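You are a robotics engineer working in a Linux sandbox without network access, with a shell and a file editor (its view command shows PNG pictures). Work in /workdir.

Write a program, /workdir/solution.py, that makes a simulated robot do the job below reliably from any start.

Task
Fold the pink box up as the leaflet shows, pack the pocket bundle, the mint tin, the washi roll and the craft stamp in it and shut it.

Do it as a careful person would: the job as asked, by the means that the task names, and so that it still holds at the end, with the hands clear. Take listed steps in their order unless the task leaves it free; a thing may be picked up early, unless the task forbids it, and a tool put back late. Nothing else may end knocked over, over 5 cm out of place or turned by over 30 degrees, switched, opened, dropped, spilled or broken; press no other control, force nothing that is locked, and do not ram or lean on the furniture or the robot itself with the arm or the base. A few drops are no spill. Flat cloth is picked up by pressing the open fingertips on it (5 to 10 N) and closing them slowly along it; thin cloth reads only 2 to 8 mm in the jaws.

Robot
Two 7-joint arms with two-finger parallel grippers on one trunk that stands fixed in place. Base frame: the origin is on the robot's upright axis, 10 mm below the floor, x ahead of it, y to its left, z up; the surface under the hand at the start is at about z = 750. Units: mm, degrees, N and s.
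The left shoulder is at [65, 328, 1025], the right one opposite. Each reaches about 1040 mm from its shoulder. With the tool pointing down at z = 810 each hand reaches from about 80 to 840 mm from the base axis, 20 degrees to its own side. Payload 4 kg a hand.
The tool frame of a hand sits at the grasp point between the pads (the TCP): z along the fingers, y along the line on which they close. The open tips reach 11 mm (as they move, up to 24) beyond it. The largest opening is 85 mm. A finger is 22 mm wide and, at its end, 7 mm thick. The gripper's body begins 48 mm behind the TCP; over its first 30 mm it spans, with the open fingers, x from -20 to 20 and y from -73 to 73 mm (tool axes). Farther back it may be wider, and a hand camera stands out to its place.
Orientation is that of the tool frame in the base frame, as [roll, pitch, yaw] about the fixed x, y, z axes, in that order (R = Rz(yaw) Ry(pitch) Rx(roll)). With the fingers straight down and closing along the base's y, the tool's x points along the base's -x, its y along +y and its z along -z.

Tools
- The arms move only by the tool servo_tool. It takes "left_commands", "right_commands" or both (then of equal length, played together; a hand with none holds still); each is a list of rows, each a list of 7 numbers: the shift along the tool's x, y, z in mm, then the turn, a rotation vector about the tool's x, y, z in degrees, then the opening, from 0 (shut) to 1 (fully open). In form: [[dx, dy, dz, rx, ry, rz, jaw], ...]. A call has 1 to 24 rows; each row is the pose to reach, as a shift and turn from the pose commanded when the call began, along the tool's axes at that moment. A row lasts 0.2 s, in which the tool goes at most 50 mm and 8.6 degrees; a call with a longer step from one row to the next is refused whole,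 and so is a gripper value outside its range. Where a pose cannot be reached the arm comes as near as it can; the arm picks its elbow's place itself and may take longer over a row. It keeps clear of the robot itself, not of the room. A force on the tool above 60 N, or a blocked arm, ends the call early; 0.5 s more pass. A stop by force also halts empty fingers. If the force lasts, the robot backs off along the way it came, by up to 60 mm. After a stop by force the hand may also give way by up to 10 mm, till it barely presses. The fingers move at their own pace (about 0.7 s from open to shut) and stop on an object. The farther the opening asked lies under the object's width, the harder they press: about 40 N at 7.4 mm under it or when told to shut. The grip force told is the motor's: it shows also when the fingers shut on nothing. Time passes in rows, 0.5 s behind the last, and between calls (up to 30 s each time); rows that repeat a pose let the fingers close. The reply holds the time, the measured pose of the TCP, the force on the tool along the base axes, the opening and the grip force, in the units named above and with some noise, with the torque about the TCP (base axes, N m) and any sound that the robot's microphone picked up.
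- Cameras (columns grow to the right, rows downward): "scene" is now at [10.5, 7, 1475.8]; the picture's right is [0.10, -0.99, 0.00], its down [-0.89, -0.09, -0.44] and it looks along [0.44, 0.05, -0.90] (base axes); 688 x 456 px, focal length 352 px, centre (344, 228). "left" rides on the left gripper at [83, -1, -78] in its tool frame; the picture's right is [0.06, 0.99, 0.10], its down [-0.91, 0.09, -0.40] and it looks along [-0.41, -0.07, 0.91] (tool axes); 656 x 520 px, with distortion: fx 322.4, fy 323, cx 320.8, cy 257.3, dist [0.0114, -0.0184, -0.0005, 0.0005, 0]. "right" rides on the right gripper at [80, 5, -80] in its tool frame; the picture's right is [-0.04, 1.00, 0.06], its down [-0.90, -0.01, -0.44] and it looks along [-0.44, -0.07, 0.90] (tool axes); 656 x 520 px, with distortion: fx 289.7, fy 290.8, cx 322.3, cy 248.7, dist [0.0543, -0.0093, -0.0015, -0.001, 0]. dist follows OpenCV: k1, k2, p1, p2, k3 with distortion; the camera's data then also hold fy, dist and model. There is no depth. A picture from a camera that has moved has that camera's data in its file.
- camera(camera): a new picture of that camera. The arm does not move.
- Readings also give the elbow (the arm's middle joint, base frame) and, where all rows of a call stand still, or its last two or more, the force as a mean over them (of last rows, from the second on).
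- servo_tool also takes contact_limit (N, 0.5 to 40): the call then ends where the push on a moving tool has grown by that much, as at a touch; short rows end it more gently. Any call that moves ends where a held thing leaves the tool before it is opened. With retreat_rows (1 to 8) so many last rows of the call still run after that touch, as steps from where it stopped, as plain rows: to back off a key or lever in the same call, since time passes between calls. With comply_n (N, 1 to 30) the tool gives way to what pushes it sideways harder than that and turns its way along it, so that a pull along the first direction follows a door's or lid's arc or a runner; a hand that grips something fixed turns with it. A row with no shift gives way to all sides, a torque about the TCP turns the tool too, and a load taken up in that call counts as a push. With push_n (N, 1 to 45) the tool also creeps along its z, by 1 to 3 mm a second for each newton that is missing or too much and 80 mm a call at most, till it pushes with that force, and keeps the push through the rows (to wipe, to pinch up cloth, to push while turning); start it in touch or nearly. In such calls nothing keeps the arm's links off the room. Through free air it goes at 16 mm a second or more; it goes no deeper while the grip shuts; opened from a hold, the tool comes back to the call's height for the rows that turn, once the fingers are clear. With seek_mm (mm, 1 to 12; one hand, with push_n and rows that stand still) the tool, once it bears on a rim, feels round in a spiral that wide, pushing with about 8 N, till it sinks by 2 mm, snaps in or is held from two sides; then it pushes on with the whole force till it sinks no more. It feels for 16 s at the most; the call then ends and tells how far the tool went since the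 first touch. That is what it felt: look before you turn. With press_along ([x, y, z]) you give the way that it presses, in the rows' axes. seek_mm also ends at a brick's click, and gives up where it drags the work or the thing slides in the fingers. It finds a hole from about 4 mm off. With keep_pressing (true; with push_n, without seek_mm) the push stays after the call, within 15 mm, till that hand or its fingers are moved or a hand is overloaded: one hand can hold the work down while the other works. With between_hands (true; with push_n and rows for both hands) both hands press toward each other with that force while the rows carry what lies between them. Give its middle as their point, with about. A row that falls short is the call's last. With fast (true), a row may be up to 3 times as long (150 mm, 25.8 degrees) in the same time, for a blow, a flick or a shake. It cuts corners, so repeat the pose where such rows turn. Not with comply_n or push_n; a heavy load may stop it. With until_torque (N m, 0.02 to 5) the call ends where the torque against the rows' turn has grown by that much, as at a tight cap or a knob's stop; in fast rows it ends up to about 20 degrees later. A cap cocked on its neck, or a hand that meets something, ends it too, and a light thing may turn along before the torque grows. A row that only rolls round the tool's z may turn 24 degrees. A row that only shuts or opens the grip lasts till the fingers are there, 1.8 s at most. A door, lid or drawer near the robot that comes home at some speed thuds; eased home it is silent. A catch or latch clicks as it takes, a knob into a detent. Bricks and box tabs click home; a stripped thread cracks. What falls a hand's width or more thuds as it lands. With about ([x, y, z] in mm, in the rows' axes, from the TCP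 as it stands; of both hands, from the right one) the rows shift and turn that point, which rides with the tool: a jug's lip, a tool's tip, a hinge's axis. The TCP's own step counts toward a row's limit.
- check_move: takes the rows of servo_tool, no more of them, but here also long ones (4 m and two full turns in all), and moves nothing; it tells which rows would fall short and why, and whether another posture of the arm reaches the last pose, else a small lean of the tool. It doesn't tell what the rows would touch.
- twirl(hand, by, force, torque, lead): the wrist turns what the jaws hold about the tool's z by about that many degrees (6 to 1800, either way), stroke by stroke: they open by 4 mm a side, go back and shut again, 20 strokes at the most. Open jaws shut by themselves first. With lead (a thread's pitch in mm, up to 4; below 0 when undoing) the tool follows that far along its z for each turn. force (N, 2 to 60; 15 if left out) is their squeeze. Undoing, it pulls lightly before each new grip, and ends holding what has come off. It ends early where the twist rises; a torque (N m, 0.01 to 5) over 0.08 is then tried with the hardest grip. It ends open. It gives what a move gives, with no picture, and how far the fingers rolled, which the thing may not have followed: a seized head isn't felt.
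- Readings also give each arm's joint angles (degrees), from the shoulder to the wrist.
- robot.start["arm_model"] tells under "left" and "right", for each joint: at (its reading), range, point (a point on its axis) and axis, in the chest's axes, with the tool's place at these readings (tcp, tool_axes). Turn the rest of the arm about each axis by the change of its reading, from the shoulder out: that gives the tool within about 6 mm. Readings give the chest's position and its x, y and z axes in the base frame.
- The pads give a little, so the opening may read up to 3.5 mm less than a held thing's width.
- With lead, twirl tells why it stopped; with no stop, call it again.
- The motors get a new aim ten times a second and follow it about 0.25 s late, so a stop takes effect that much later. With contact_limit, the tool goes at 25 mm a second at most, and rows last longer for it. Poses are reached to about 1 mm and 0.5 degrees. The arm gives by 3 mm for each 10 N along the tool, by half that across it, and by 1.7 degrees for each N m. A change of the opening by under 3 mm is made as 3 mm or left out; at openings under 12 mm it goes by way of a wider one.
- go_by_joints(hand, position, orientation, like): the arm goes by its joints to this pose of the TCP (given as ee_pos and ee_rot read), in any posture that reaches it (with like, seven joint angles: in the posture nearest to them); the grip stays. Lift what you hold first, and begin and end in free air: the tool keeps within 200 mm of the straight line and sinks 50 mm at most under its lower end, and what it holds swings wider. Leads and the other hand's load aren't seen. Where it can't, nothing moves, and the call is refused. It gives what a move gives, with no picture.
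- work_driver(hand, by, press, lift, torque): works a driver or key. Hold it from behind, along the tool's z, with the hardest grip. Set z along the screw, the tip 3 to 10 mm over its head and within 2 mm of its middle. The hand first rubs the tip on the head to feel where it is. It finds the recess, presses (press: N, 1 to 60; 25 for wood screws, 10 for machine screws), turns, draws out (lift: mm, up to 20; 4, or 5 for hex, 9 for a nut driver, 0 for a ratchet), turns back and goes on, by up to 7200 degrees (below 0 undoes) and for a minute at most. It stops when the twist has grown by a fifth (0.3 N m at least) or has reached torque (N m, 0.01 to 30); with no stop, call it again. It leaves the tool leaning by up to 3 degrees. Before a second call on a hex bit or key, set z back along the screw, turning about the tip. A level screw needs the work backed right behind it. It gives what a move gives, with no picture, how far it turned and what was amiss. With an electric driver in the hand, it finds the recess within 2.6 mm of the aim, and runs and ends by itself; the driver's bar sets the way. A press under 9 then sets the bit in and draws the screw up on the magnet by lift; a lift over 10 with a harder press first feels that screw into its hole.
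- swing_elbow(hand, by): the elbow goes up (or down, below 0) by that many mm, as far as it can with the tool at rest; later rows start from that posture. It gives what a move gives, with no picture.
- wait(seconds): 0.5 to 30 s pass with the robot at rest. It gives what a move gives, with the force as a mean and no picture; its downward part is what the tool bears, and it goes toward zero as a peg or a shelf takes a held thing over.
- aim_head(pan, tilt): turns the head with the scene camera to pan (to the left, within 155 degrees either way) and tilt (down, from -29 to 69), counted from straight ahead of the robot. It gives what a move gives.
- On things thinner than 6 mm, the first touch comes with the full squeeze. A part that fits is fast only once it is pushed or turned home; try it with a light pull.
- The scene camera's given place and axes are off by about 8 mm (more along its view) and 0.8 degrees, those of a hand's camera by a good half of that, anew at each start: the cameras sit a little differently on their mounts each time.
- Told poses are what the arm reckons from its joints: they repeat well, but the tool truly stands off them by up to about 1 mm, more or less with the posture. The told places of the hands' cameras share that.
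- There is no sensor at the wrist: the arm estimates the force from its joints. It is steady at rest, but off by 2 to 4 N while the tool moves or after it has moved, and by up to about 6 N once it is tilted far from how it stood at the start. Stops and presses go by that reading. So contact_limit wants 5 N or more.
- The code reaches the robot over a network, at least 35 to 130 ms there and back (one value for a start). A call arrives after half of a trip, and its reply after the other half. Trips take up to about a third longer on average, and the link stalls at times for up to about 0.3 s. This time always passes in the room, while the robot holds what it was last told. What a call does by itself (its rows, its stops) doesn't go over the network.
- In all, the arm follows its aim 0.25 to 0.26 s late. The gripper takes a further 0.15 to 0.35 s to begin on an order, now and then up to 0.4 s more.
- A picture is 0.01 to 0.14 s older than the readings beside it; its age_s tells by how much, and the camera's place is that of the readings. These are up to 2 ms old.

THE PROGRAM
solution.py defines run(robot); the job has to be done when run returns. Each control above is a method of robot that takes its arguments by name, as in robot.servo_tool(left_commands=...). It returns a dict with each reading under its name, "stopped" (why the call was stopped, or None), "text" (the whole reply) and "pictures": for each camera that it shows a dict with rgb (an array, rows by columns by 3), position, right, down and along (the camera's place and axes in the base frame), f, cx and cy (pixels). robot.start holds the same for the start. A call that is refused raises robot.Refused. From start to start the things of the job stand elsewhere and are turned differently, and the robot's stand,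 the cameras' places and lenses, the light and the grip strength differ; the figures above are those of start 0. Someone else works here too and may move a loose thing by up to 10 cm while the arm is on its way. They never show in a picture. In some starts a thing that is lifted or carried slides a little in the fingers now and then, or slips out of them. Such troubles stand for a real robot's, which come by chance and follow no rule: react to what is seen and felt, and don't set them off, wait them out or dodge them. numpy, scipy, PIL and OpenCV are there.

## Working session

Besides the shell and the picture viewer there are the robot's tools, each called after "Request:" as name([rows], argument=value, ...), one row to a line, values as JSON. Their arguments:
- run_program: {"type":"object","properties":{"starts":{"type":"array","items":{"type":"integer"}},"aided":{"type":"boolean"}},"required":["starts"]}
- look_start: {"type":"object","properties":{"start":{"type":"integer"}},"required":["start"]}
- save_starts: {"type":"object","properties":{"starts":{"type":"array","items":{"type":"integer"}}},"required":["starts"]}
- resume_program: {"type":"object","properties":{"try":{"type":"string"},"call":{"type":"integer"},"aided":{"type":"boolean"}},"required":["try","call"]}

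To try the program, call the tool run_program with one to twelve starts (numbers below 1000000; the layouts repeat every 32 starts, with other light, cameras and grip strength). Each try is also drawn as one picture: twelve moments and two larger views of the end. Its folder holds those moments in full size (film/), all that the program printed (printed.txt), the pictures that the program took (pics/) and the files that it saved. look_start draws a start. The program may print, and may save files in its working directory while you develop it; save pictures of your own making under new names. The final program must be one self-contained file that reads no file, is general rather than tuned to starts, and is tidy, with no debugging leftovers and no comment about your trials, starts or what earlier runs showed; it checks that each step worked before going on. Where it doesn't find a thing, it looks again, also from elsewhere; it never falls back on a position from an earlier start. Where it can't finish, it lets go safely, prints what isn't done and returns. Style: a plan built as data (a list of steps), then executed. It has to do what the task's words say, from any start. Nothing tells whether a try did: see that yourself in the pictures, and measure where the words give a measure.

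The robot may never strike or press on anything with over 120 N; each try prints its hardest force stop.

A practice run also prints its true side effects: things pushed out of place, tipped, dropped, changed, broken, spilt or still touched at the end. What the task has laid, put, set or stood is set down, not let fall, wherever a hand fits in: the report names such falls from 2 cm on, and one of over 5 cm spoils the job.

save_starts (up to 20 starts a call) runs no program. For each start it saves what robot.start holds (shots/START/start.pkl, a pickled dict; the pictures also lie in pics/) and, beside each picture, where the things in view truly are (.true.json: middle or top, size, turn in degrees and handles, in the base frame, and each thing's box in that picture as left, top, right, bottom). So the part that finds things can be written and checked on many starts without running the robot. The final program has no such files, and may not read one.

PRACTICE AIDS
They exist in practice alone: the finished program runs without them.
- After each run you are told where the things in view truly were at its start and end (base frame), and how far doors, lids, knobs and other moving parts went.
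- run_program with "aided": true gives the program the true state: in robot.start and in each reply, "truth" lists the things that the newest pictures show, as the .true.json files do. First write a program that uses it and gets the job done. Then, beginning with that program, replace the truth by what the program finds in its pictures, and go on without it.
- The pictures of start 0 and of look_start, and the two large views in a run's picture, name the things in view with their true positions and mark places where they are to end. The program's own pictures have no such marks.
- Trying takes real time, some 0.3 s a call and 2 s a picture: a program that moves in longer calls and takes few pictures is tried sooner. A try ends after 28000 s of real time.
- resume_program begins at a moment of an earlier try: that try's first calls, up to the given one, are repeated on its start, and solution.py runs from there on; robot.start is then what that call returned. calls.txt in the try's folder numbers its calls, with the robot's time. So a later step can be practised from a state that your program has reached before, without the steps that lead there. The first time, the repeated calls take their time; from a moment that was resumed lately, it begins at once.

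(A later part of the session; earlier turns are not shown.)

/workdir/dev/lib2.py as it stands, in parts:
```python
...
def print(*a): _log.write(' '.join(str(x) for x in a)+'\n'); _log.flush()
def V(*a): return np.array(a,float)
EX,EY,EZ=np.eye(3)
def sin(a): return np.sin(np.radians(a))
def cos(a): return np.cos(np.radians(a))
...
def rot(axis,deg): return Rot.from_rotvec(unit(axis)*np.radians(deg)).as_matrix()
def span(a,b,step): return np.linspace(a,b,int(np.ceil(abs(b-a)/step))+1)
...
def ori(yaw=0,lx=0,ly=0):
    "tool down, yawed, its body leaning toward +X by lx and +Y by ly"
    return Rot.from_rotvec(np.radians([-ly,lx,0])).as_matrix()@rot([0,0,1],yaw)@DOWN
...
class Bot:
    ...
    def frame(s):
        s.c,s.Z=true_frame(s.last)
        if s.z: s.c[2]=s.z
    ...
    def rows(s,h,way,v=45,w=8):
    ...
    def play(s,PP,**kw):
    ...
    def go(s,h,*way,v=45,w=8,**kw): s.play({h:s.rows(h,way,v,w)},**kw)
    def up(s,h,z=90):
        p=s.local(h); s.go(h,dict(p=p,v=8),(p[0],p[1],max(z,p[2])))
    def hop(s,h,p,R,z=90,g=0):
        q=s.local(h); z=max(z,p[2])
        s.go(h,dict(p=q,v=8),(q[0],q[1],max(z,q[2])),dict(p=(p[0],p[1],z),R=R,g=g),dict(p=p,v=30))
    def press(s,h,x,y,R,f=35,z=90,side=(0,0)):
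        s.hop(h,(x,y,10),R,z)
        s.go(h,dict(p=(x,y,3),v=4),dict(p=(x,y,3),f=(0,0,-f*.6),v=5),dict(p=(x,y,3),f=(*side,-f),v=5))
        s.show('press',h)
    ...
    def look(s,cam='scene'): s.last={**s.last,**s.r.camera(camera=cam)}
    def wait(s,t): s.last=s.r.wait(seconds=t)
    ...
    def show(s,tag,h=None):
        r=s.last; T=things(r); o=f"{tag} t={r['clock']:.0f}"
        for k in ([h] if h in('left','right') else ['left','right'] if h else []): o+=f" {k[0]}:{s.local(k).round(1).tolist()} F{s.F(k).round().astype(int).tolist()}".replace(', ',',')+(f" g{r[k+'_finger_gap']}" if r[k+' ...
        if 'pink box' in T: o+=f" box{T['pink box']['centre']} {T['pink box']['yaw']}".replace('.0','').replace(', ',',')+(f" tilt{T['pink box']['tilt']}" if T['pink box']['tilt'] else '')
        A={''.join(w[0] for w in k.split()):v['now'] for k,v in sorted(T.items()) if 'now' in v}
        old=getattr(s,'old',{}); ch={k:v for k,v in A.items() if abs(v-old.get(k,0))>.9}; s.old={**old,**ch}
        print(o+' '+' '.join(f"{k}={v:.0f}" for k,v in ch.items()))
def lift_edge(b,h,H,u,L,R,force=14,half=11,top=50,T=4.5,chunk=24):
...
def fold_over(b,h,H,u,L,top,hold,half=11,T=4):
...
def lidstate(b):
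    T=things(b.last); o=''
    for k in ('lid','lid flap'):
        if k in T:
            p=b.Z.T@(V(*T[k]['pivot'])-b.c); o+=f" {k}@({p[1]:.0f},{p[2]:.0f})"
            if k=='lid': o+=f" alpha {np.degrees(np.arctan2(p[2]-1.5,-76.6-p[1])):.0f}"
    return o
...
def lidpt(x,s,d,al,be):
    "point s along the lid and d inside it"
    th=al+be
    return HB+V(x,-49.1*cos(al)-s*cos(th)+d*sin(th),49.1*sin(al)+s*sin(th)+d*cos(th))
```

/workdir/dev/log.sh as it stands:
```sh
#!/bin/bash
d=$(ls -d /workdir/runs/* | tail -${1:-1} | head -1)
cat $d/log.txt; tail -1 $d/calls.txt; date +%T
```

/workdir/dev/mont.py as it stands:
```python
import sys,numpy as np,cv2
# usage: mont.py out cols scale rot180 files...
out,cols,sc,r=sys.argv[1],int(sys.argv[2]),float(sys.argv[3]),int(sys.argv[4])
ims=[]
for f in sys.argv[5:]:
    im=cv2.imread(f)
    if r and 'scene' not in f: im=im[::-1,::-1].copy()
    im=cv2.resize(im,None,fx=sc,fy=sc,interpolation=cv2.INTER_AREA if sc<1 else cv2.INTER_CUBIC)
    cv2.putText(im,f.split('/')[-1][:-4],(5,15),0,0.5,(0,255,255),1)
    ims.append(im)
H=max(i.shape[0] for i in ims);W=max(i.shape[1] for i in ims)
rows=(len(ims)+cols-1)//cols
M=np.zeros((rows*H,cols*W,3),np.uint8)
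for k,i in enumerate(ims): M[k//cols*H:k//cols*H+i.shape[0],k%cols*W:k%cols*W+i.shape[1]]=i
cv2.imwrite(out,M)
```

View /workdir/v/a.png

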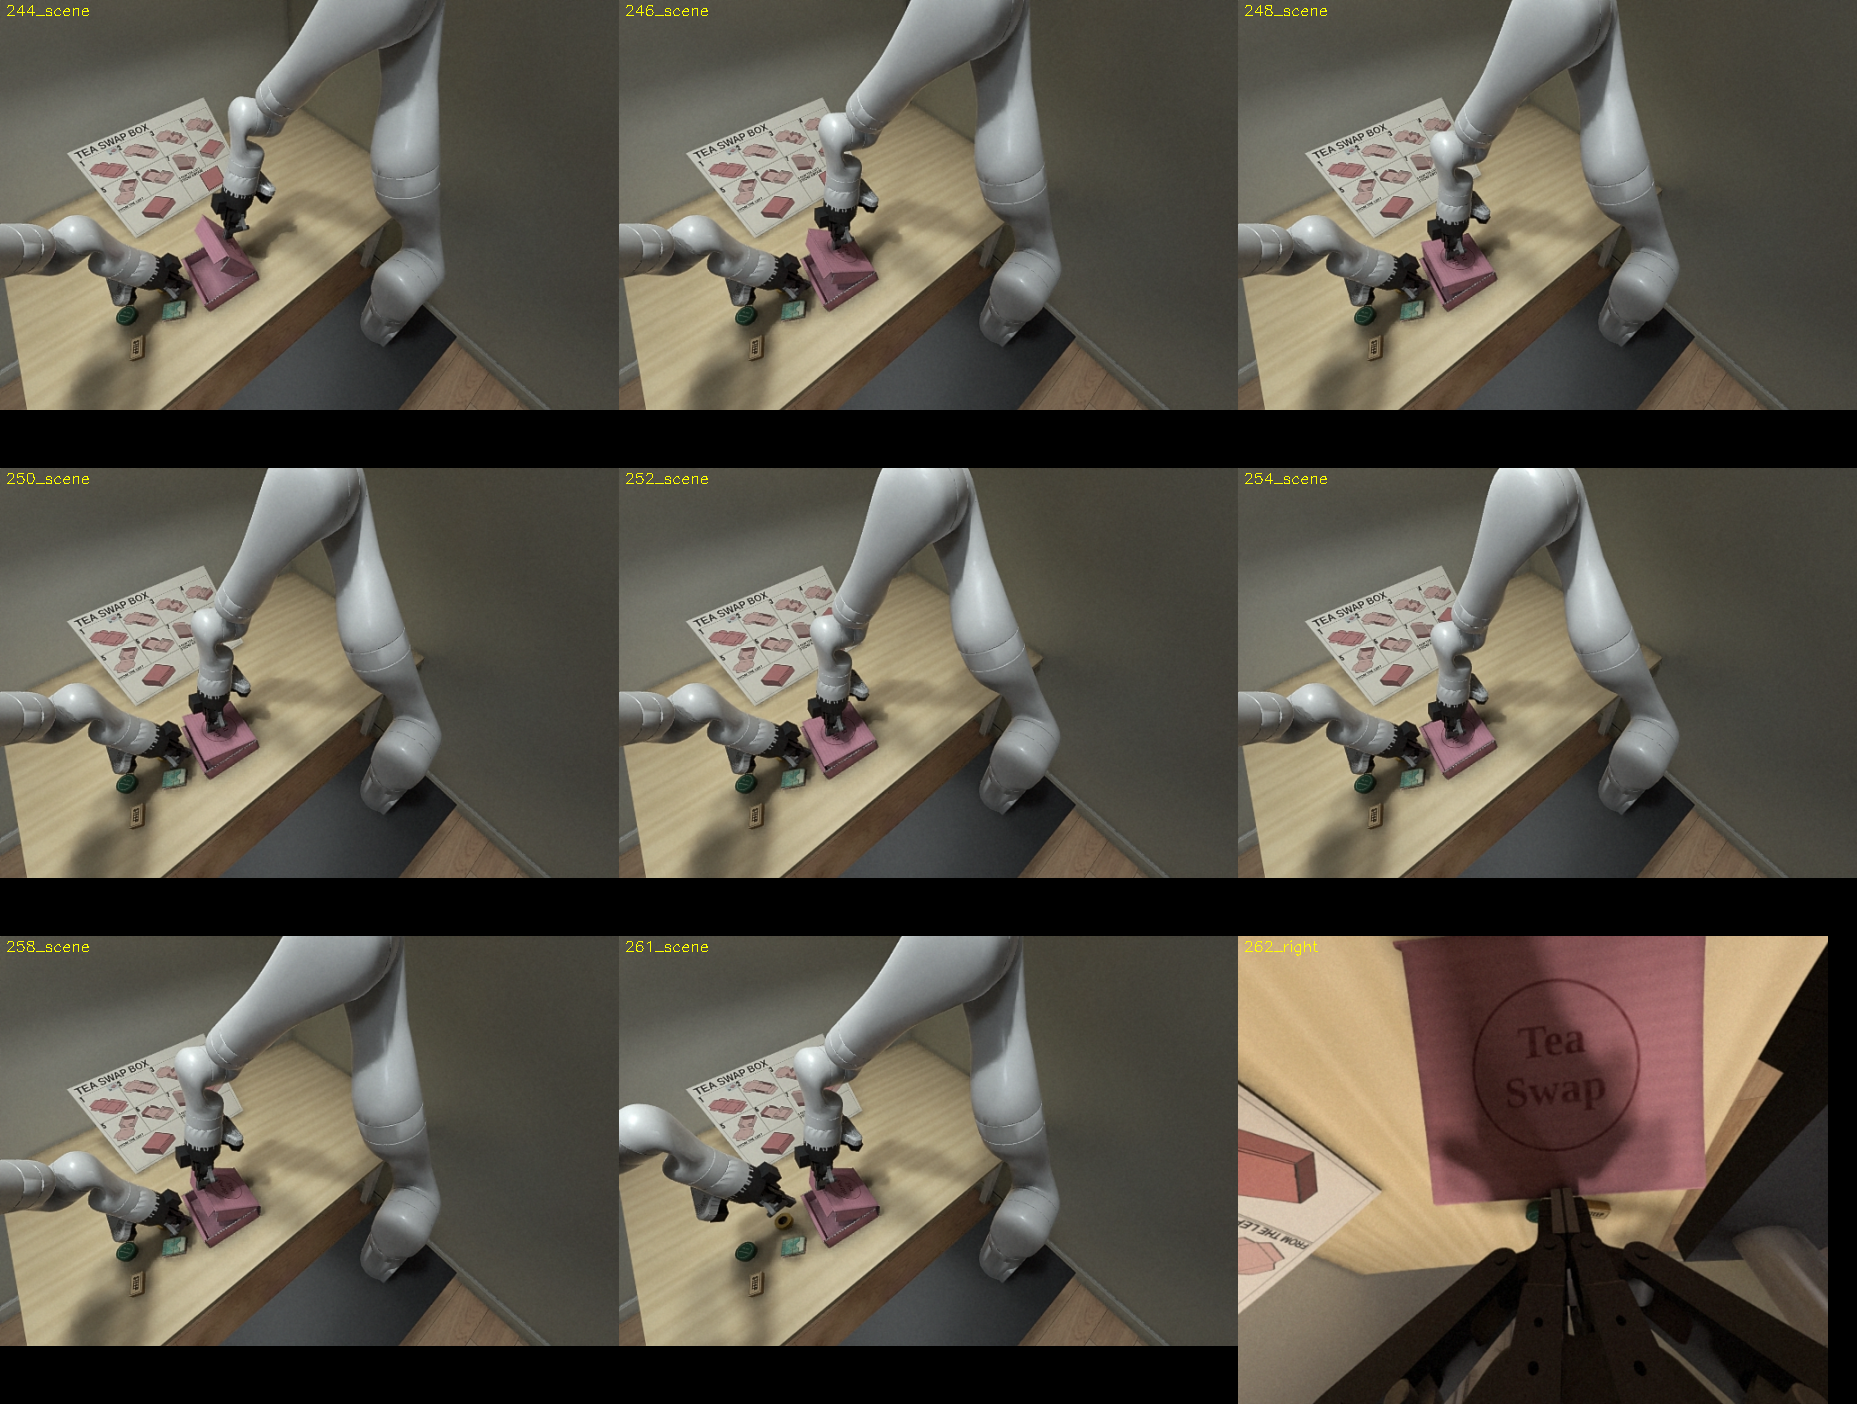

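```bash
cd /workdir; sed -n 119,134p runs/034_start3/calls.txt; cat dev/lib2.py > solution.py; cat >> solution.py <<'E'
def run(robot):
    b=Bot(robot,735.8); h='right'; b.look('right')
    b.press('left',30,-195,ori(0,0,25),f=26,side=(-7,0)); b.frame()
    lift_edge(b,'right',(-77.2,-205),(-1,0),41,ori(0),force=17,T=5,top=45,chunk=5)
    fold_over(b,'right',(-77.2,-205),(-1,0),41,100,0,T=3)
    b.hop('right',(-100,-340,90),ori())
    b.press('left',-30,-195,ori(0,-8,25),z=15,f=26,side=(7,0))
    b.hop('right',(135,-330,90),ori())
    lift_edge(b,'right',(77.2,-205),(1,0),41,ori(0),force=15,T=4,top=45,chunk=5)
    fold_over(b,'right',(77.2,-205),(1,0),41,100,0,T=3)
    b.hop('right',(100,-330,90),ori())
    b.press('left',0,-175,ori(0,0,25),z=15,f=26,side=(0,-7))
    lift_edge(b,'right',(0,-269),(0,-1),41,ori(-90),force=15,T=5.3,top=50,chunk=5)
    fold_over(b,'right',(0,-269),(0,-1),41,135,2)
    robot.aim_head(pan=-40,tilt=50)
    b.hop(h,(0,-330,130),ori(-90),130); b.look()
    b.press('left',25,15,ori(90,0,18),f=22); b.frame()
    b.go(h,dict(p=lidpt(-85,110,70,0,0),R=ori(-90,0,-42),g=50),dict(p=lidpt(-85,58,20,0,0),v=20),dict(p=lidpt(-81,58,20,0,0),g=20,n=3),dict(p=lidpt(-77,58,20,0,0),g=0,n=6)); b.show('pinch',h)
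    b.go(h,*[dict(p=lidpt(-77,58,20,a,0),R=ori(-90,0,a-42)) for a in span(0,52,4)]); b.show(lidstate(b),h)
    b.wait(3)
    b.go(h,*[dict(p=lidpt(-77,58,20,a,0),R=ori(-90,0,a-42)) for a in span(52,22,7)],dict(p=lidpt(-82,58,20,22,0),g=50,n=5),dict(p=lidpt(-82,70,70,22,0),v=20))
    b.go(h,(-76,-200,160),dict(p=(0,-300,160),g=0),dict(p=(0,-295,50),R=ori(-90,0,-45))); b.look();b.show('rest'+lidstate(b))
    def Q(al,be,s=108,f=1.2):
        th=al+be; R=ori(-90,0,-np.interp(th,[30,70,120,180],[48,42,10,10])); n=V(0,sin(th),cos(th))
        return dict(p=lidpt(0,s,-1.5,al,be)+11*R[:,0],R=R,f=f*n)
    b.go(h,Q(14,0,f=0),v=15)
    b.go(h,*[Q(a,0) for a in span(14,90,5)],Q(90,5),Q(90,10),Q(90,15)); b.wait(10); b.show('held'+lidstate(b),h)
    b.go(h,*[Q(a,0,f=0) for a in span(90,30,8)],dict(p=(0,-280,90))); b.look(); b.show('rest'+lidstate(b))
    b.up('left',110); b.look(); b.show('free'+lidstate(b))
E
```

```text
119 360.0 s servo_tool
120 362.0 s servo_tool
121 363.6 s servo_tool
122 367.2 s wait
123 368.6 s servo_tool
124 371.4 s servo_tool
125 371.5 s camera
126 373.1 s servo_tool
127 374.7 s servo_tool
128 377.1 s servo_tool
129 378.7 s servo_tool
130 380.1 s servo_tool
131 382.9 s servo_tool
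132 385.5 s servo_tool
133 388.3 s servo_tool
134 390.5 s servo_tool
```

Request:
resume_program(try="034_start3", call=130, aided=true)

```text
start 3: the program ran to its end; ended at 505 s after 53 calls; force stops 0; side effects: none; picture: runs/041_start3/film.png
truly, at the start (base frame, mm): pink box middle [444.0, -170.0, 737.0], turned 177.0 degrees; pocket bundle middle [429.0, 64.0, 745.0], turned -117.0 degrees; pink box inside top [444.0, -172.0, 739.0], turned 177.0 degrees; mint tin middle [495.0, 166.0, 745.0], turned 39.0 degrees; washi roll middle [515.0, 58.0, 745.0], turned 25.0 degrees; craft stamp middle [398.0, 171.0, 746.0], turned 159.0 degrees; pink box back wall middle [439.0, -272.0, 737.0], turned to -0.0 degrees (shut 90.0, open 0.0); pink box left back ear middle [545.0, -276.0, 737.0], turned to 0.0 degrees (shut 90.0, open 0.0); pink box left side middle [550.0, -176.0, 737.0], turned to -0.0 degrees (shut 90.0, open 0.0); pink box lid middle [434.0, -368.0, 737.0], turned to 0.0 degrees (shut 90.0, open 0.0); pink box left lid wing middle [530.0, -375.0, 737.0], turned to 0.0 degrees (shut 90.0, open 0.0); pink box right back ear middle [333.0, -266.0, 737.0], turned to 0.0 degrees (shut 90.0, open 0.0); pink box right side middle [338.0, -165.0, 737.0], turned to -0.0 degrees (shut 90.0, open 0.0); pink box right lid wing middle [338.0, -366.0, 737.0], turned to 0.0 degrees (shut 90.0, open 0.0); pink box front wall middle [449.0, -69.0, 737.0], turned to -0.0 degrees (shut 90.0, open 0.0); pink box left front ear middle [554.0, -73.0, 737.0], turned to -0.0 degrees (shut 90.0, open 0.0)
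truly, at the end (base frame, mm): pink box middle [447.0, -88.0, 737.0], turned 177.0 degrees; pocket bundle middle [429.0, 64.0, 745.0], turned -117.0 degrees; pink box inside top [447.0, -89.0, 739.0], turned 177.0 degrees; mint tin middle [495.0, 166.0, 745.0], turned 39.0 degrees; washi roll middle [515.0, 58.0, 745.0], turned 25.0 degrees; craft stamp middle [398.0, 171.0, 746.0], turned 159.0 degrees; pink box wall top middle [451.0, -14.0, 786.0], turned to 88.9 degrees (shut 90.0, open 0.0); pink box lid flap middle [435.0, -293.0, 887.0], turned to 76.6 degrees (shut 90.0, open 0.0); pink box inner wall middle [451.0, -18.0, 762.0], turned to 90.3 degrees (shut 90.0, open 0.0); pink box left front ear middle [504.0, -17.0, 762.0], turned to 89.6 degrees (shut 90.0, open 0.0); pink box front wall middle [452.0, -11.0, 762.0], turned to 89.4 degrees (shut 90.0, open 0.0); pink box left side middle [529.0, -92.0, 762.0], turned to 89.2 degrees (shut 90.0, open 0.0); pink box lid middle [438.0, -251.0, 820.0], turned to 0.3 degrees (shut 90.0, open 0.0); pink box left back ear middle [497.0, -165.0, 762.0], turned to 87.1 degrees (shut 90.0, open 0.0); pink box right side middle [366.0, -83.0, 762.0], turned to 90.3 degrees (shut 90.0, open 0.0); pink box right back ear middle [389.0, -159.0, 762.0], turned to 86.8 degrees (shut 90.0, open 0.0)
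truly, parts that move: pink box back wall turns from 90 (shut) to 0 (open) degrees: -0 at the start, -0.1 to 90.5 on the way, 43.4 at the end; pink box left back ear turns from 90 (shut) to 0 (open) degrees: 0 at the start, 0 to 90 on the way, 87.1 at the end; pink box left side turns from 90 (shut) to 0 (open) degrees: -0 at the start, -0 to 89.2 on the way, 89.2 at the end; pink box lid turns from 90 (shut) to 0 (open) degrees: 0 at the start, -0.3 to 14.5 on the way, 0.3 at the end; pink box left lid wing turns from 90 (shut) to 0 (open) degrees: 0 at the start, 0 to 99.5 on the way, 49 at the end; pink box right back ear turns from 90 (shut) to 0 (open) degrees: 0 at the start, 0 to 86.8 on the way, 86.8 at the end; pink box right side turns from 90 (shut) to 0 (open) degrees: -0 at the start, -0 to 90.3 on the way, 90.3 at the end; pink box right lid wing turns from 90 (shut) to 0 (open) degrees: 0 at the start, 0 to 97.4 on the way, 48.7 at the end
```

```bash
cd /workdir; dev/log.sh
```

```text
press t=386 l:[29.8,-195.0,3.4] F[8,2,27] box[447,-87,737] 177 iw=90 lbe=86 ls=89 rbe=85 rs=90
edge t=391 r:[-129.4,-205.4,0.3] F[-16,-2,3] box[447,-87,737] 177 
stroke1 t=392 r:[-128.3,-205.3,9.4] F[-17,-2,1] box[447,-87,737] 177 rlw=13
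stroke1 t=394 r:[-124.5,-205.4,20.0] F[-20,-3,6] box[447,-87,737] 177 rlw=29
stroke1 t=395 r:[-118.6,-205.4,28.3] F[-16,-2,12] box[447,-87,737] 177 rlw=44
rest t=397 box[447,-87,737] 177 rlw=18
stroke2 t=400 r:[-86.2,-204.8,28.5] F[-4,-1,1] box[447,-87,737] 177 rlw=97
rest t=402 box[447,-87,737] 177 rlw=48
press t=409 l:[-30.4,-195.6,4.3] F[-6,0,28] box[447,-87,737] 177 
edge t=415 r:[128.1,-204.9,0.1] F[16,-2,5] box[447,-87,737] 177 
stroke1 t=417 r:[126.7,-204.8,9.7] F[18,-1,1] box[447,-87,737] 177 llw=13
stroke1 t=419 r:[122.8,-204.7,20.8] F[18,0,7] box[447,-87,737] 177 llw=30
stroke1 t=420 r:[116.5,-204.8,29.3] F[16,-1,11] box[447,-87,737] 177 llw=45
rest t=422 box[447,-87,737] 177 llw=19
stroke2 t=425 r:[83.9,-204.5,28.5] F[5,-1,3] box[447,-87,737] 177 llw=100
rest t=427 box[447,-87,737] 177 llw=49
press t=433 l:[-0.9,-175.1,3.2] F[0,7,27] box[447,-88,737] 177 
edge t=439 r:[-1.2,-320.6,-0.2] F[1,-16,6] box[447,-88,737] 177 
stroke1 t=440 r:[-1.3,-318.9,10.2] F[2,-17,2] box[447,-88,737] 177 lf=14
stroke1 t=442 r:[-1.2,-314.4,22.0] F[1,-17,7] box[447,-88,737] 177 lf=33
stroke1 t=444 r:[-1.2,-305.2,32.4] F[0,-15,14] box[447,-88,737] 177 lf=52
rest t=446 box[447,-88,737] 177 lf=23
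stroke2 t=449 r:[-1.3,-259.8,21.5] F[2,-5,3] box[447,-88,737] 177 lf=138
held t=452 r:[-1.3,-259.6,21.4] F[2,-4,3] box[447,-88,737] 177 
rest t=454 box[447,-88,737] 177 lf=77
press t=464 l:[24.6,14.8,5.6] F[0,1,27] box[447,-88,737] 177 fw=89 lfe=90 wt=89
pinch t=469 r:[-78.2,-183.7,21.7] F[0,-2,3] g2.7 box[447,-88,737] 177 rlw=89
 lid@(-109,39) alpha 50 lid flap@(-196,152) t=473 r:[-78.0,-128.8,97.9] F[1,-5,1] g3.1 box[447,-88,737] 177 l=2
rest lid@(-123,18) alpha 20 lid flap@(-257,69) t=482 box[447,-88,737] 177 l=-0
held lid@(-77,50) alpha 90 lid flap@(-39,188) t=499 r:[-1.5,-59.6,151.6] F[1,-3,2] box[447,-88,737] 177 bw=90 lbe=90 l=14 rlw=49
rest lid flap@(-216,134) t=503 box[447,-88,737] 177 bw=43 lbe=87 rbe=87
free lid@(-113,35) alpha 43 lid flap@(-216,134) t=505 box[447,-88,737] 177 l=0
183 505.1 s camera
03:10:37
```

```bash
cd /workdir; cp solution.py dev/exp_back.py; cat dev/lib2.py > solution.py; cat >> solution.py <<'E'
def run(robot):
    b=Bot(robot,735.8); h='right'
    def Q(al,be,x=-12,g=0,tilt=0,s=105,f=1.2):
        th=al+be; n=V(0,sin(th),cos(th)); es=V(0,-cos(th),sin(th))
        R=rot(es,tilt)@ori(-90,0,-np.interp(th,[30,70,120,180],[48,42,28,20]))
        assert R[:,1]@n>-1e-6
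        return dict(p=lidpt(x,s,-1.5,al,be)+11*R[:,0]+g/2*R[:,1]-n*max(0,22*R[:,0]@n),R=R,f=f*n+EY*min(1,be/40),g=g)
    def Wg(be,x):
        R=ori(0,12,15); return dict(p=lidpt(x,100,26,90,be)+11*R[:,0],R=R,f=-EX*2*(x<80))
    def both(r,l): b.play({'right':b.rows('right',r),'left':b.rows('left',l)})
    def see(t): b.look(); b.show(t+lidstate(b),'both')
    R=ori(90,0,18)
    b.hop('left',V(-12,84,42)+11*R[:,0],R); b.go('left',V(-12,78,42)+11*R[:,0])
    b.go(h,dict(Q(36,0),p=(0,-270,80)),Q(36,0,f=0),v=15)
    b.go(h,*[Q(a,0) for a in span(36,90,5)],*[Q(90,a) for a in span(0,32,4)]); see('32')
    b.go(h,*[Q(90,32,g=g) for g in span(0,84,10)],*[Q(90,32,g=84,tilt=t) for t in span(0,19,4)]); see('straddle')
    w=Wg(32,115)
    b.go('left',(0,115,50),dict(p=(90,120,120),R=ori(45,6,15)),w); see('left')
    both([dict(Q(90,32,x=3,g=84,tilt=19),n=10)],[dict(Wg(32,76),n=10)]); see('squeeze'); b.look('left'); b.show('')
    for B in (span(32,46,3),span(46,60,3)):
        both([Q(90,a,x=3,g=84,tilt=19) for a in B],[Wg(a,76) for a in B]); see(f'{B[-1]}')
    b.look('left'); b.show('')
    both([Q(90,60,x=3,g=84,tilt=t) for t in span(19,0,4)]+[Q(90,60,x=3,g=g) for g in span(84,0,10)],[dict(Wg(60,110),n=5)]); see('released')
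    b.go('left',dict(p=(90,130,100),R=ori(45,6,15)),dict(p=V(0,105,60)+11*R[:,0],R=R),dict(p=V(0,65,60)+11*R[:,0],v=8)); see('guide')
    b.go(h,*[Q(90,a,x=3) for a in span(60,78,2)]); see('78')
    b.go('left',V(0,105,62)+11*R[:,0],(0,150,120))
    b.go(h,*[Q(90,a,x=3,f=4) for a in span(78,91,2)]); see('91')
    b.wait(10); b.up(h,190); see('free'); b.wait(10); see('free'); b.look('right'); b.show('')
E
python3 - <<'E'
import os
os.chdir('/tmp'); exec(open('/workdir/dev/lib2.py').read())
th=122;n=V(0,sin(th),cos(th)); es=V(0,-cos(th),sin(th))
print(rot(es,19)@ori(-90,0,-28)@EY@n)
E
cat /tmp/log.txt
```

```text
-0.32556815445715676
```

```bash
cd /workdir; sed -i 's/rot(es,tilt)/rot(es,-tilt)/' solution.py
```

```text
(no output)
```

Request:
resume_program(try="041_start3", call=183, aided=true)

```text
start 3: the program ran to its end; ended at 569 s after 33 calls; force stops 0; side effects: none; picture: runs/042_start3/film.png
truly, at the start (base frame, mm): pink box middle [444.0, -170.0, 737.0], turned 177.0 degrees; pocket bundle middle [429.0, 64.0, 745.0], turned -117.0 degrees; pink box inside top [444.0, -172.0, 739.0], turned 177.0 degrees; mint tin middle [495.0, 166.0, 745.0], turned 39.0 degrees; washi roll middle [515.0, 58.0, 745.0], turned 25.0 degrees; craft stamp middle [398.0, 171.0, 746.0], turned 159.0 degrees; pink box back wall middle [439.0, -272.0, 737.0], turned to -0.0 degrees (shut 90.0, open 0.0); pink box left back ear middle [545.0, -276.0, 737.0], turned to 0.0 degrees (shut 90.0, open 0.0); pink box left side middle [550.0, -176.0, 737.0], turned to -0.0 degrees (shut 90.0, open 0.0); pink box lid middle [434.0, -368.0, 737.0], turned to 0.0 degrees (shut 90.0, open 0.0); pink box left lid wing middle [530.0, -375.0,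 737.0], turned to 0.0 degrees (shut 90.0, open 0.0); pink box right back ear middle [333.0, -266.0, 737.0], turned to 0.0 degrees (shut 90.0, open 0.0); pink box right side middle [338.0, -165.0, 737.0], turned to -0.0 degrees (shut 90.0, open 0.0); pink box right lid wing middle [338.0, -366.0, 737.0], turned to 0.0 degrees (shut 90.0, open 0.0); pink box front wall middle [449.0, -69.0, 737.0], turned to -0.0 degrees (shut 90.0, open 0.0); pink box left front ear middle [554.0, -73.0, 737.0], turned to -0.0 degrees (shut 90.0, open 0.0)
truly, at the end (base frame, mm): pink box middle [512.0, 49.0, 737.0], turned 160.0 degrees; pocket bundle middle [446.0, 177.0, 745.0], turned -76.0 degrees; pink box inside top [512.0, 47.0, 739.0], turned 160.0 degrees; mint tin middle [496.0, 166.0, 745.0], turned 39.0 degrees; washi roll middle [553.0, 141.0, 745.0], turned 25.0 degrees; craft stamp middle [395.0, 174.0, 746.0], turned 165.0 degrees; pink box lid flap middle [476.0, -53.0, 923.0], turned to 77.1 degrees (shut 90.0, open 0.0); pink box lid middle [472.0, -62.0, 845.0], turned to 34.5 degrees (shut 90.0, open 0.0); pink box right lid wing middle [390.0, -20.0, 850.0], turned to 40.3 degrees (shut 90.0, open 0.0); pink box right side middle [436.0, 77.0, 762.0], turned to 90.3 degrees (shut 90.0, open 0.0); pink box wall top middle [537.0, 118.0, 786.0], turned to 88.9 degrees (shut 90.0, open 0.0); pink box inner wall middle [536.0, 115.0, 762.0], turned to 90.3 degrees (shut 90.0, open 0.0); pink box left lid wing middle [561.0, -80.0, 850.0], turned to 45.7 degrees (shut 90.0, open 0.0); pink box front wall middle [538.0, 121.0, 762.0], turned to 89.4 degrees (shut 90.0, open 0.0); pink box back wall middle [481.0, -38.0, 756.0], turned to 48.4 degrees (shut 90.0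, open 0.0); pink box left front ear middle [587.0, 100.0, 762.0], turned to 89.6 degrees (shut 90.0, open 0.0)
truly, parts that move: pink box back wall turns from 90 (shut) to 0 (open) degrees: -0 at the start, -0.1 to 90.5 on the way, 48.4 at the end; pink box left back ear turns from 90 (shut) to 0 (open) degrees: 0 at the start, 0 to 90 on the way, 86.6 at the end; pink box left side turns from 90 (shut) to 0 (open) degrees: -0 at the start, -0 to 89.2 on the way, 89.2 at the end; pink box lid turns from 90 (shut) to 0 (open) degrees: 0 at the start, -0.3 to 71.7 on the way, 34.5 at the end; pink box left lid wing turns from 90 (shut) to 0 (open) degrees: 0 at the start, 0 to 99.5 on the way, 45.7 at the end; pink box right back ear turns from 90 (shut) to 0 (open) degrees: 0 at the start, 0 to 90 on the way, 87.2 at the end; pink box right side turns from 90 (shut) to 0 (open) degrees: -0 at the start, -0 to 90.3 on the way, 90.3 at the end; pink box right lid wing turns from 90 (shut) to 0 (open) degrees: 0 at the start, 0 to 97.4 on the way, 40.3 at the end
```

```bash
cd /workdir; dev/log.sh; python3 dev/mont.py v/a.png 4 .7 0 $(ls runs/042_start3/pics/*.png | tail -15)
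```

```text
32 lid@(-77,52) alpha 90 lid flap@(1,172) t=515 l:[-11.8,88.4,37.9] F[1,2,-1] r:[-12.4,-31.6,134.5] F[2,-3,4] box[447,-89,738] 177 bw=90 fw=89 iw=90 lfe=90 llw=49 l=32 lf=77 rlw=49 rs=90 wt=89
straddle lid@(-78,51) alpha 89 lid flap@(3,169) t=519 l:[-11.8,88.4,37.8] F[1,2,0] r:[-54.5,-19.8,127.0] F[1,-4,3] g84.3 box[447,-90,738] 173 l=33 rbe=90 rlw=53
left lid@(-68,50) alpha 100 lid flap@(-3,177) t=523 l:[125.5,-1.2,118.9] F[1,1,0] r:[-54.0,-19.6,127.8] F[1,-3,4] g84.3 box[451,-80,737] 171 ls=89 l=27 rlw=50
squeeze lid@(-43,50) alpha 125 lid flap@(-9,188) t=525 l:[84.7,-2.1,118.6] F[1,2,0] r:[-38.4,-19.7,127.0] F[1,-3,2] g84.0 box[468,-51,737] 162 bw=82 lbe=89 l=22 rbe=89
 t=525 box[468,-51,737] 162 
46.0 lid@(-38,49) alpha 129 lid flap@(23,176) t=527 l:[87.0,14.2,100.4] F[3,3,4] r:[-37.5,-3.0,110.7] F[0,-6,5] g84.7 box[470,-48,737] 154 bw=79 llw=46 l=39 lf=76
60.0 lid@(-42,52) alpha 124 lid flap@(53,145) t=530 l:[87.4,25.3,72.8] F[4,4,0] r:[-39.3,9.5,90.9] F[-2,-6,11] g85.7 box[463,-51,743] 146 tilt4 bw=68 llw=40 l=72 lf=60
 t=530 box[463,-51,743] 146 tilt4 
   NOTE stopped in row 4 (right hand): the held thing left the tool;  
released lid@(-22,49) alpha 139 lid flap@(59,158) t=535 l:[120.5,22.9,76.1] F[1,2,1] r:[3.2,4.1,100.0] F[1,-1,4] box[472,-36,737] 148 bw=78 llw=44 l=52 lf=62 rlw=45
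guide lid@(-4,41) alpha 151 lid flap@(31,179) t=539 l:[-0.5,75.5,57.9] F[0,2,3] r:[3.0,3.6,99.5] F[2,-3,3] box[504,1,737] 152 bw=54 lbe=87 llw=46 l=51 lf=97 rbe=88 rlw=40
78 lid@(17,35) alpha 160 lid flap@(37,177) t=542 l:[-0.1,75.8,56.9] F[0,1,2] r:[2.5,15.7,72.4] F[1,-2,3] box[506,34,737] 162 bw=44 l=54 lf=100
91 lid@(26,27) alpha 166 lid flap@(25,170) t=546 l:[-0.3,150.3,119.7] F[0,1,0] r:[2.4,18.7,53.1] F[-1,-2,5] box[512,48,742] 160 tilt3 bw=34 l=59 lf=77 rbe=86
free lid@(35,38) alpha 162 lid flap@(19,180) t=558 l:[-0.4,150.3,119.6] F[0,1,0] r:[2.1,18.3,190.6] F[1,-3,3] box[512,49,737] 160 bw=48 l=34 rbe=87
free lid@(35,38) alpha 162 lid flap@(19,180) t=569 l:[-0.3,150.4,119.7] F[0,1,0] r:[2.2,18.3,190.1] F[1,-3,3] box[512,49,737] 160 
 t=569 box[512,49,737] 160 
216 568.8 s camera
03:15:19
```

```bash
cd /workdir; cp solution.py dev/exp_straddle.py; sed -n 150,160p runs/034_start3/calls.txt; python3 - <<'E'
s=open('dev/exp_back.py').read()
i=s.index("    b.press('left',30,-195"); j=s.index("    fold_over(b,'right',(0,-269)")
s=s[:i]+s[j:]
s=s.replace("b.look('right')\n    fold_over","b.look('right')\n    fold_over")
i=s.index("    b.go(h,*[Q(a,0) for a in span(14,90,5)]")
s=s[:i]+'''    def Q(al,be,s=108,f=1.2):
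        th=al+be; R=ori(-90,0,-np.interp(th,[30,70,120,180],[48,42,20,20])); n=V(0,sin(th),cos(th))
        return dict(p=lidpt(0,s,-1.5,al,be)+11*R[:,0]-n*max(0,22*R[:,0]@n),R=R,f=f*n+EY*min(1,be/40))
    def see(t): b.look(); b.show(t+lidstate(b),'both')
    b.go(h,*[Q(a,0) for a in span(14,70,5)]); see('70')
    R=ori(90,0,18)
    b.hop('left',V(0,90,42)+11*R[:,0],R); b.go('left',V(0,78,42)+11*R[:,0])
    b.go(h,*[Q(a,0) for a in span(70,90,5)],*[Q(90,a) for a in span(0,60,4)]); see('60')
    b.go('left',dict(p=V(0,85,42)+11*R[:,0]),dict(p=V(0,85,60)+11*R[:,0]),dict(p=V(0,65,60)+11*R[:,0],v=8)); see('guide')
    b.go(h,*[Q(90,a) for a in span(60,70,2)]); see('70')
    b.go(h,*[Q(90,a) for a in span(70,78,2)]); see('78')
    b.go('left',V(0,105,62)+11*R[:,0],(0,150,120))
    b.go(h,*[Q(90,a,f=4) for a in span(78,92,2)]); see('91')
    b.wait(10); b.up(h,190); see('free')
'''
open('solution.py','w').write(s)
E
```

```text
150 437.7 s servo_tool
151 439.7 s servo_tool
152 441.9 s servo_tool
153 444.1 s servo_tool
154 448.1 s servo_tool
155 450.1 s servo_tool
156 454.1 s servo_tool
157 456.1 s servo_tool
158 460.7 s servo_tool
159 469.3 s wait
160 471.6 s servo_tool
```

Request:
resume_program(try="034_start3", call=157, aided=true)

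```text
start 3: the program ran to its end; ended at 527 s after 34 calls; force stops 0; side effects: none; picture: runs/043_start3/film.png
truly, at the start (base frame, mm): pink box middle [444.0, -170.0, 737.0], turned 177.0 degrees; pocket bundle middle [429.0, 64.0, 745.0], turned -117.0 degrees; pink box inside top [444.0, -172.0, 739.0], turned 177.0 degrees; mint tin middle [495.0, 166.0, 745.0], turned 39.0 degrees; washi roll middle [515.0, 58.0, 745.0], turned 25.0 degrees; craft stamp middle [398.0, 171.0, 746.0], turned 159.0 degrees; pink box back wall middle [439.0, -272.0, 737.0], turned to -0.0 degrees (shut 90.0, open 0.0); pink box left back ear middle [545.0, -276.0, 737.0], turned to 0.0 degrees (shut 90.0, open 0.0); pink box left side middle [550.0, -176.0, 737.0], turned to -0.0 degrees (shut 90.0, open 0.0); pink box lid middle [434.0, -368.0, 737.0], turned to 0.0 degrees (shut 90.0, open 0.0); pink box left lid wing middle [530.0, -375.0, 737.0], turned to 0.0 degrees (shut 90.0, open 0.0); pink box right back ear middle [333.0, -266.0, 737.0], turned to 0.0 degrees (shut 90.0, open 0.0); pink box right side middle [338.0, -165.0, 737.0], turned to -0.0 degrees (shut 90.0, open 0.0); pink box right lid wing middle [338.0, -366.0, 737.0], turned to 0.0 degrees (shut 90.0, open 0.0); pink box front wall middle [449.0, -69.0, 737.0], turned to -0.0 degrees (shut 90.0, open 0.0); pink box left front ear middle [554.0, -73.0, 737.0], turned to -0.0 degrees (shut 90.0, open 0.0)
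truly, at the end (base frame, mm): pink box middle [459.0, 175.0, 737.0], turned 177.0 degrees; pocket bundle middle [450.0, 283.0, 745.0], turned -93.0 degrees; pink box inside top [459.0, 174.0, 739.0], turned 177.0 degrees; mint tin middle [498.0, 275.0, 745.0], turned 42.0 degrees; washi roll middle [544.0, 271.0, 745.0], turned 12.0 degrees; craft stamp middle [387.0, 271.0, 746.0], turned 177.0 degrees; pink box lid flap middle [447.0, -61.0, 851.0], turned to 76.8 degrees (shut 90.0, open 0.0); pink box lid middle [450.0, -7.0, 795.0], turned to 8.9 degrees (shut 90.0, open 0.0); pink box left lid wing middle [525.0, -4.0, 812.0], turned to 97.4 degrees (shut 90.0, open 0.0); pink box right lid wing middle [373.0, 4.0, 812.0], turned to 89.9 degrees (shut 90.0, open 0.0); pink box left back ear middle [510.0, 98.0, 762.0], turned to 86.4 degrees (shut 90.0, open 0.0); pink box back wall middle [454.0, 76.0, 747.0], turned to 23.1 degrees (shut 90.0, open 0.0); pink box right back ear middle [402.0, 103.0, 762.0], turned to 85.6 degrees (shut 90.0, open 0.0); pink box left side middle [541.0, 171.0, 762.0], turned to 89.2 degrees (shut 90.0, open 0.0); pink box right side middle [378.0, 179.0, 762.0], turned to 90.3 degrees (shut 90.0, open 0.0); pink box wall top middle [463.0, 249.0, 786.0], turned to 88.9 degrees (shut 90.0, open 0.0)
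truly, parts that move: pink box back wall turns from 90 (shut) to 0 (open) degrees: -0 at the start, -0 to 36.6 on the way, 23.1 at the end; pink box left back ear turns from 90 (shut) to 0 (open) degrees: 0 at the start, 0 to 87.6 on the way, 86.4 at the end; pink box left side turns from 90 (shut) to 0 (open) degrees: -0 at the start, -0 to 89.2 on the way, 89.2 at the end; pink box lid turns from 90 (shut) to 0 (open) degrees: 0 at the start, 0 to 26.6 on the way, 8.9 at the end; pink box left lid wing turns from 90 (shut) to 0 (open) degrees: 0 at the start, 0 to 167.9 on the way, 97.4 at the end; pink box right back ear turns from 90 (shut) to 0 (open) degrees: 0 at the start, 0 to 87.2 on the way, 85.6 at the end; pink box right side turns from 90 (shut) to 0 (open) degrees: -0 at the start, -0 to 90.3 on the way, 90.3 at the end; pink box right lid wing turns from 90 (shut) to 0 (open) degrees: 0 at the start, 0 to 158.7 on the way, 89.9 at the end
```

```bash
cd /workdir; dev/log.sh
```

```text
stroke2 t=460 r:[-0.5,-259.6,21.2] F[3,-4,2] box[447,-87,737] 177 lbe=86 llw=98 ls=89 lf=138 rbe=85 rlw=92 rs=90 wt=89
held t=463 r:[-0.6,-259.3,21.1] F[3,-4,2] box[447,-87,737] 177 
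rest t=464 box[447,-87,737] 177 lf=77
press t=475 l:[27.1,15.1,5.4] F[1,0,21] box[447,-88,737] 177 fw=89 iw=90 lfe=90
pinch t=480 r:[-78.0,-184.0,20.9] F[-3,-2,4] g3.1 box[447,-88,737] 177 rlw=90
 lid@(-110,38) alpha 48 lid flap@(-197,152) t=483 r:[-77.2,-129.6,97.3] F[0,-5,2] g2.7 box[447,-88,737] 177 l=3 rbe=87
rest lid@(-122,19) alpha 21 lid flap@(-256,69) t=493 box[448,-87,737] 177 bw=21 l=0
70 lid@(-98,45) alpha 64 lid flap@(-141,182) t=498 l:[27.4,16.1,5.5] F[1,1,20] r:[-0.4,-139.0,141.6] F[2,-3,4] box[448,-87,737] 177 lbe=88 l=9
60 lid@(91,30) alpha 170 lid flap@(3,143) t=506 l:[3.4,89.5,44.8] F[1,5,0] r:[0.7,4.2,102.7] F[1,-7,7] box[463,118,737] 175 bw=36 l=16 rbe=86
guide lid@(94,31) alpha 170 lid flap@(4,141) t=508 l:[4.5,76.8,63.2] F[1,7,1] r:[0.3,4.5,101.3] F[1,-6,1] box[463,121,737] 175 lbe=87 l=14
70 lid@(106,20) alpha 174 lid flap@(10,127) t=510 l:[4.3,76.8,63.1] F[0,7,0] r:[1.3,11.5,85.7] F[3,-9,6] box[460,139,737] 177 bw=23 l=25
78 lid@(117,16) alpha 176 lid flap@(14,114) t=511 l:[4.8,76.8,63.2] F[1,7,1] r:[1.2,14.8,73.3] F[1,-9,3] box[461,152,739] 177 tilt1 bw=18 l=27
91 lid@(142,20) alpha 175 lid flap@(20,96) t=515 l:[4.6,147.9,127.5] F[0,-1,0] r:[-1.0,21.1,49.8] F[1,-2,2] box[459,175,737] 177 bw=23 l=9
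free lid@(142,21) alpha 175 lid flap@(21,96) t=527 l:[4.6,147.9,127.4] F[0,0,0] r:[-1.5,20.6,190.0] F[1,-2,3] box[459,175,737] 177 
191 527.2 s camera
03:19:50
```

```bash
cd /workdir; sed -n 170,178p runs/043_start3/calls.txt; python3 - <<'E'
s=open('solution.py').read()
i=s.index("    fold_over(b,'right',(0,-269)"); j=s.rindex("    def Q(")
s=s[:i]+s[j:]
s=s.replace("h='right'; b.look('right')","h='right'")
s=s.replace("    b.go(h,*[Q(a,0) for a in span(14,70,5)]); see('70')","    b.go(h,*[Q(a,0) for a in span(70,90,5)],Q(90,5),Q(90,10),Q(90,15)); b.wait(5); b.go(h,*[Q(a,0,f=0) for a in span(90,30,8)]); see('rest')")
s=s.replace("span(70,90,5)],*[Q(90,a)","span(30,90,5)],*[Q(90,a)")
open('solution.py','w').write(s)
E
```

```text
170 490.5 s servo_tool
171 492.9 s servo_tool
172 493.0 s camera
173 494.6 s servo_tool
174 497.8 s servo_tool
175 497.9 s camera
176 500.3 s servo_tool
177 501.1 s servo_tool
178 505.9 s servo_tool
```

Request:
resume_program(try="043_start3", call=174, aided=true)

```text
start 3: the program ran to its end; ended at 540 s after 21 calls; force stops 0; side effects: none; picture: runs/044_start3/film.png
truly, at the start (base frame, mm): pink box middle [444.0, -170.0, 737.0], turned 177.0 degrees; pocket bundle middle [429.0, 64.0, 745.0], turned -117.0 degrees; pink box inside top [444.0, -172.0, 739.0], turned 177.0 degrees; mint tin middle [495.0, 166.0, 745.0], turned 39.0 degrees; washi roll middle [515.0, 58.0, 745.0], turned 25.0 degrees; craft stamp middle [398.0, 171.0, 746.0], turned 159.0 degrees; pink box back wall middle [439.0, -272.0, 737.0], turned to -0.0 degrees (shut 90.0, open 0.0); pink box left back ear middle [545.0, -276.0, 737.0], turned to 0.0 degrees (shut 90.0, open 0.0); pink box left side middle [550.0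, -176.0, 737.0], turned to -0.0 degrees (shut 90.0, open 0.0); pink box lid middle [434.0, -368.0, 737.0], turned to 0.0 degrees (shut 90.0, open 0.0); pink box left lid wing middle [530.0, -375.0, 737.0], turned to 0.0 degrees (shut 90.0, open 0.0); pink box right back ear middle [333.0, -266.0, 737.0], turned to 0.0 degrees (shut 90.0, open 0.0); pink box right side middle [338.0, -165.0, 737.0], turned to -0.0 degrees (shut 90.0, open 0.0); pink box right lid wing middle [338.0, -366.0, 737.0], turned to 0.0 degrees (shut 90.0, open 0.0); pink box front wall middle [449.0, -69.0, 737.0], turned to -0.0 degrees (shut 90.0, open 0.0); pink box left front ear middle [554.0, -73.0, 737.0], turned to -0.0 degrees (shut 90.0, open 0.0)
truly, at the end (base frame, mm): pink box middle [447.0, -107.0, 737.0], turned 177.0 degrees; pocket bundle middle [429.0, 64.0, 745.0], turned -117.0 degrees; pink box inside top [447.0, -109.0, 739.0], turned 177.0 degrees; mint tin middle [495.0, 166.0, 745.0], turned 39.0 degrees; washi roll middle [515.0, 58.0, 745.0], turned 25.0 degrees; craft stamp middle [398.0, 171.0, 746.0], turned 159.0 degrees; pink box lid flap middle [444.0, -171.0, 932.0], turned to 8.8 degrees (shut 90.0, open 0.0); pink box wall top middle [450.0, -34.0, 786.0], turned to 88.9 degrees (shut 90.0, open 0.0); pink box front wall middle [451.0, -30.0, 762.0], turned to 89.4 degrees (shut 90.0, open 0.0); pink box lid middle [443.0, -197.0, 845.0], turned to 53.4 degrees (shut 90.0, open 0.0); pink box inner wall middle [450.0, -37.0, 762.0], turned to 90.3 degrees (shut 90.0, open 0.0); pink box left lid wing middle [519.0, -182.0, 843.0], turned to 96.3 degrees (shut 90.0, open 0.0); pink box left front ear middle [503.0, -36.0, 762.0], turned to 89.6 degrees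 (shut 90.0, open 0.0); pink box right lid wing middle [367.0, -174.0, 843.0], turned to 89.9 degrees (shut 90.0, open 0.0); pink box left side middle [529.0, -111.0, 762.0], turned to 89.2 degrees (shut 90.0, open 0.0); pink box right side middle [366.0, -103.0, 762.0], turned to 90.3 degrees (shut 90.0, open 0.0)
truly, parts that move: pink box back wall turns from 90 (shut) to 0 (open) degrees: -0 at the start, -0 to 90.5 on the way, 62.1 at the end; pink box left back ear turns from 90 (shut) to 0 (open) degrees: 0 at the start, 0 to 90 on the way, 90 at the end; pink box left side turns from 90 (shut) to 0 (open) degrees: -0 at the start, -0 to 89.2 on the way, 89.2 at the end; pink box lid turns from 90 (shut) to 0 (open) degrees: 0 at the start, 0 to 89.2 on the way, 53.4 at the end; pink box left lid wing turns from 90 (shut) to 0 (open) degrees: 0 at the start, 0 to 97.5 on the way, 96.3 at the end; pink box right back ear turns from 90 (shut) to 0 (open) degrees: 0 at the start, 0 to 90 on the way, 87.5 at the end; pink box right side turns from 90 (shut) to 0 (open) degrees: -0 at the start, -0 to 90.3 on the way, 90.3 at the end; pink box right lid wing turns from 90 (shut) to 0 (open) degrees: 0 at the start, 0 to 92.1 on the way, 89.9 at the end
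```

```bash
cd /workdir; dev/log.sh
```

```text
rest lid@(-113,34) alpha 42 lid flap@(-218,131) t=508 l:[26.8,15.0,5.6] F[1,1,20] r:[1.8,-222.7,71.6] F[0,-1,4] box[448,-87,737] 177 bw=42 iw=90 lbe=87 llw=97 ls=89 lf=77 rlw=90 rs=90 wt=89
60 lid@(-77,50) alpha 90 lid flap@(46,124) t=518 l:[1.8,88.3,40.5] F[-1,1,0] r:[2.0,4.8,103.2] F[2,-2,2] box[446,-87,737] 177 bw=90 l=58 rbe=90
guide lid@(-77,50) alpha 90 lid flap@(46,124) t=520 l:[2.6,75.4,58.2] F[1,0,1] r:[2.0,4.5,103.6] F[2,-2,3] box[446,-87,737] 177 
70 lid@(-80,50) alpha 86 lid flap@(50,109) t=522 l:[3.2,84.9,52.1] F[2,14,-3] r:[3.9,7.3,91.8] F[-2,-14,17] box[448,-88,737] 177 bw=87 l=69 lf=56
78 lid@(-99,50) alpha 65 lid flap@(42,76) t=524 l:[2.8,75.7,58.6] F[1,3,0] r:[3.0,16.4,75.0] F[1,-4,4] box[447,-107,737] 177 llw=96 l=82 lf=-22
91 lid@(-97,50) alpha 67 lid flap@(46,53) t=528 l:[3.1,149.1,122.4] F[1,1,0] r:[2.3,19.2,56.6] F[-1,-3,15] box[447,-107,737] 177 bw=90 l=89 lf=-10
free lid@(-126,40) alpha 38 lid flap@(-83,177) t=540 l:[3.3,149.0,122.2] F[1,1,0] r:[5.0,16.5,191.7] F[2,0,1] box[447,-107,737] 177 fw=89 l=54 lf=9 rbe=88
195 539.8 s camera
03:22:55
```

```bash
cd /workdir; sed -n 180,186p runs/044_start3/calls.txt; python3 - <<'E'
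s=open('solution.py').read()
i=s.index("    b.go(h,*[Q(a,0) for a in span(70,90,5)]")
s=s[:i]+'''    def both(r,l): b.play({'right':b.rows('right',r),'left':b.rows('left',l)})
    R=ori(90,0,10)
    def Fl(be,a): return dict(p=lidpt(0,143.3+1.5+19*cos(a),19*sin(a),90,be)+11*R[:,0],R=R,f=-3*EY)
    b.go('left',(0,100,42),dict(p=(0,100,108),R=R),dict(Fl(60,102),v=8)); see('flap')
    B=span(60,78,2)
    both([Q(90,a) for a in B],[Fl(a,102) for a in B]); see('78')
    b.go('left',(0,105,66),(0,150,120)); see('let')
    b.go(h,*[Q(90,a,f=4) for a in span(78,92,2)]); see('91')
    b.wait(10); b.up(h,190); see('free')
'''
open('solution.py','w').write(s)
E
```

```text
180 511.4 s servo_tool
181 516.8 s servo_tool
182 518.4 s servo_tool
183 518.5 s camera
184 520.1 s servo_tool
185 520.2 s camera
186 522.1 s servo_tool
```

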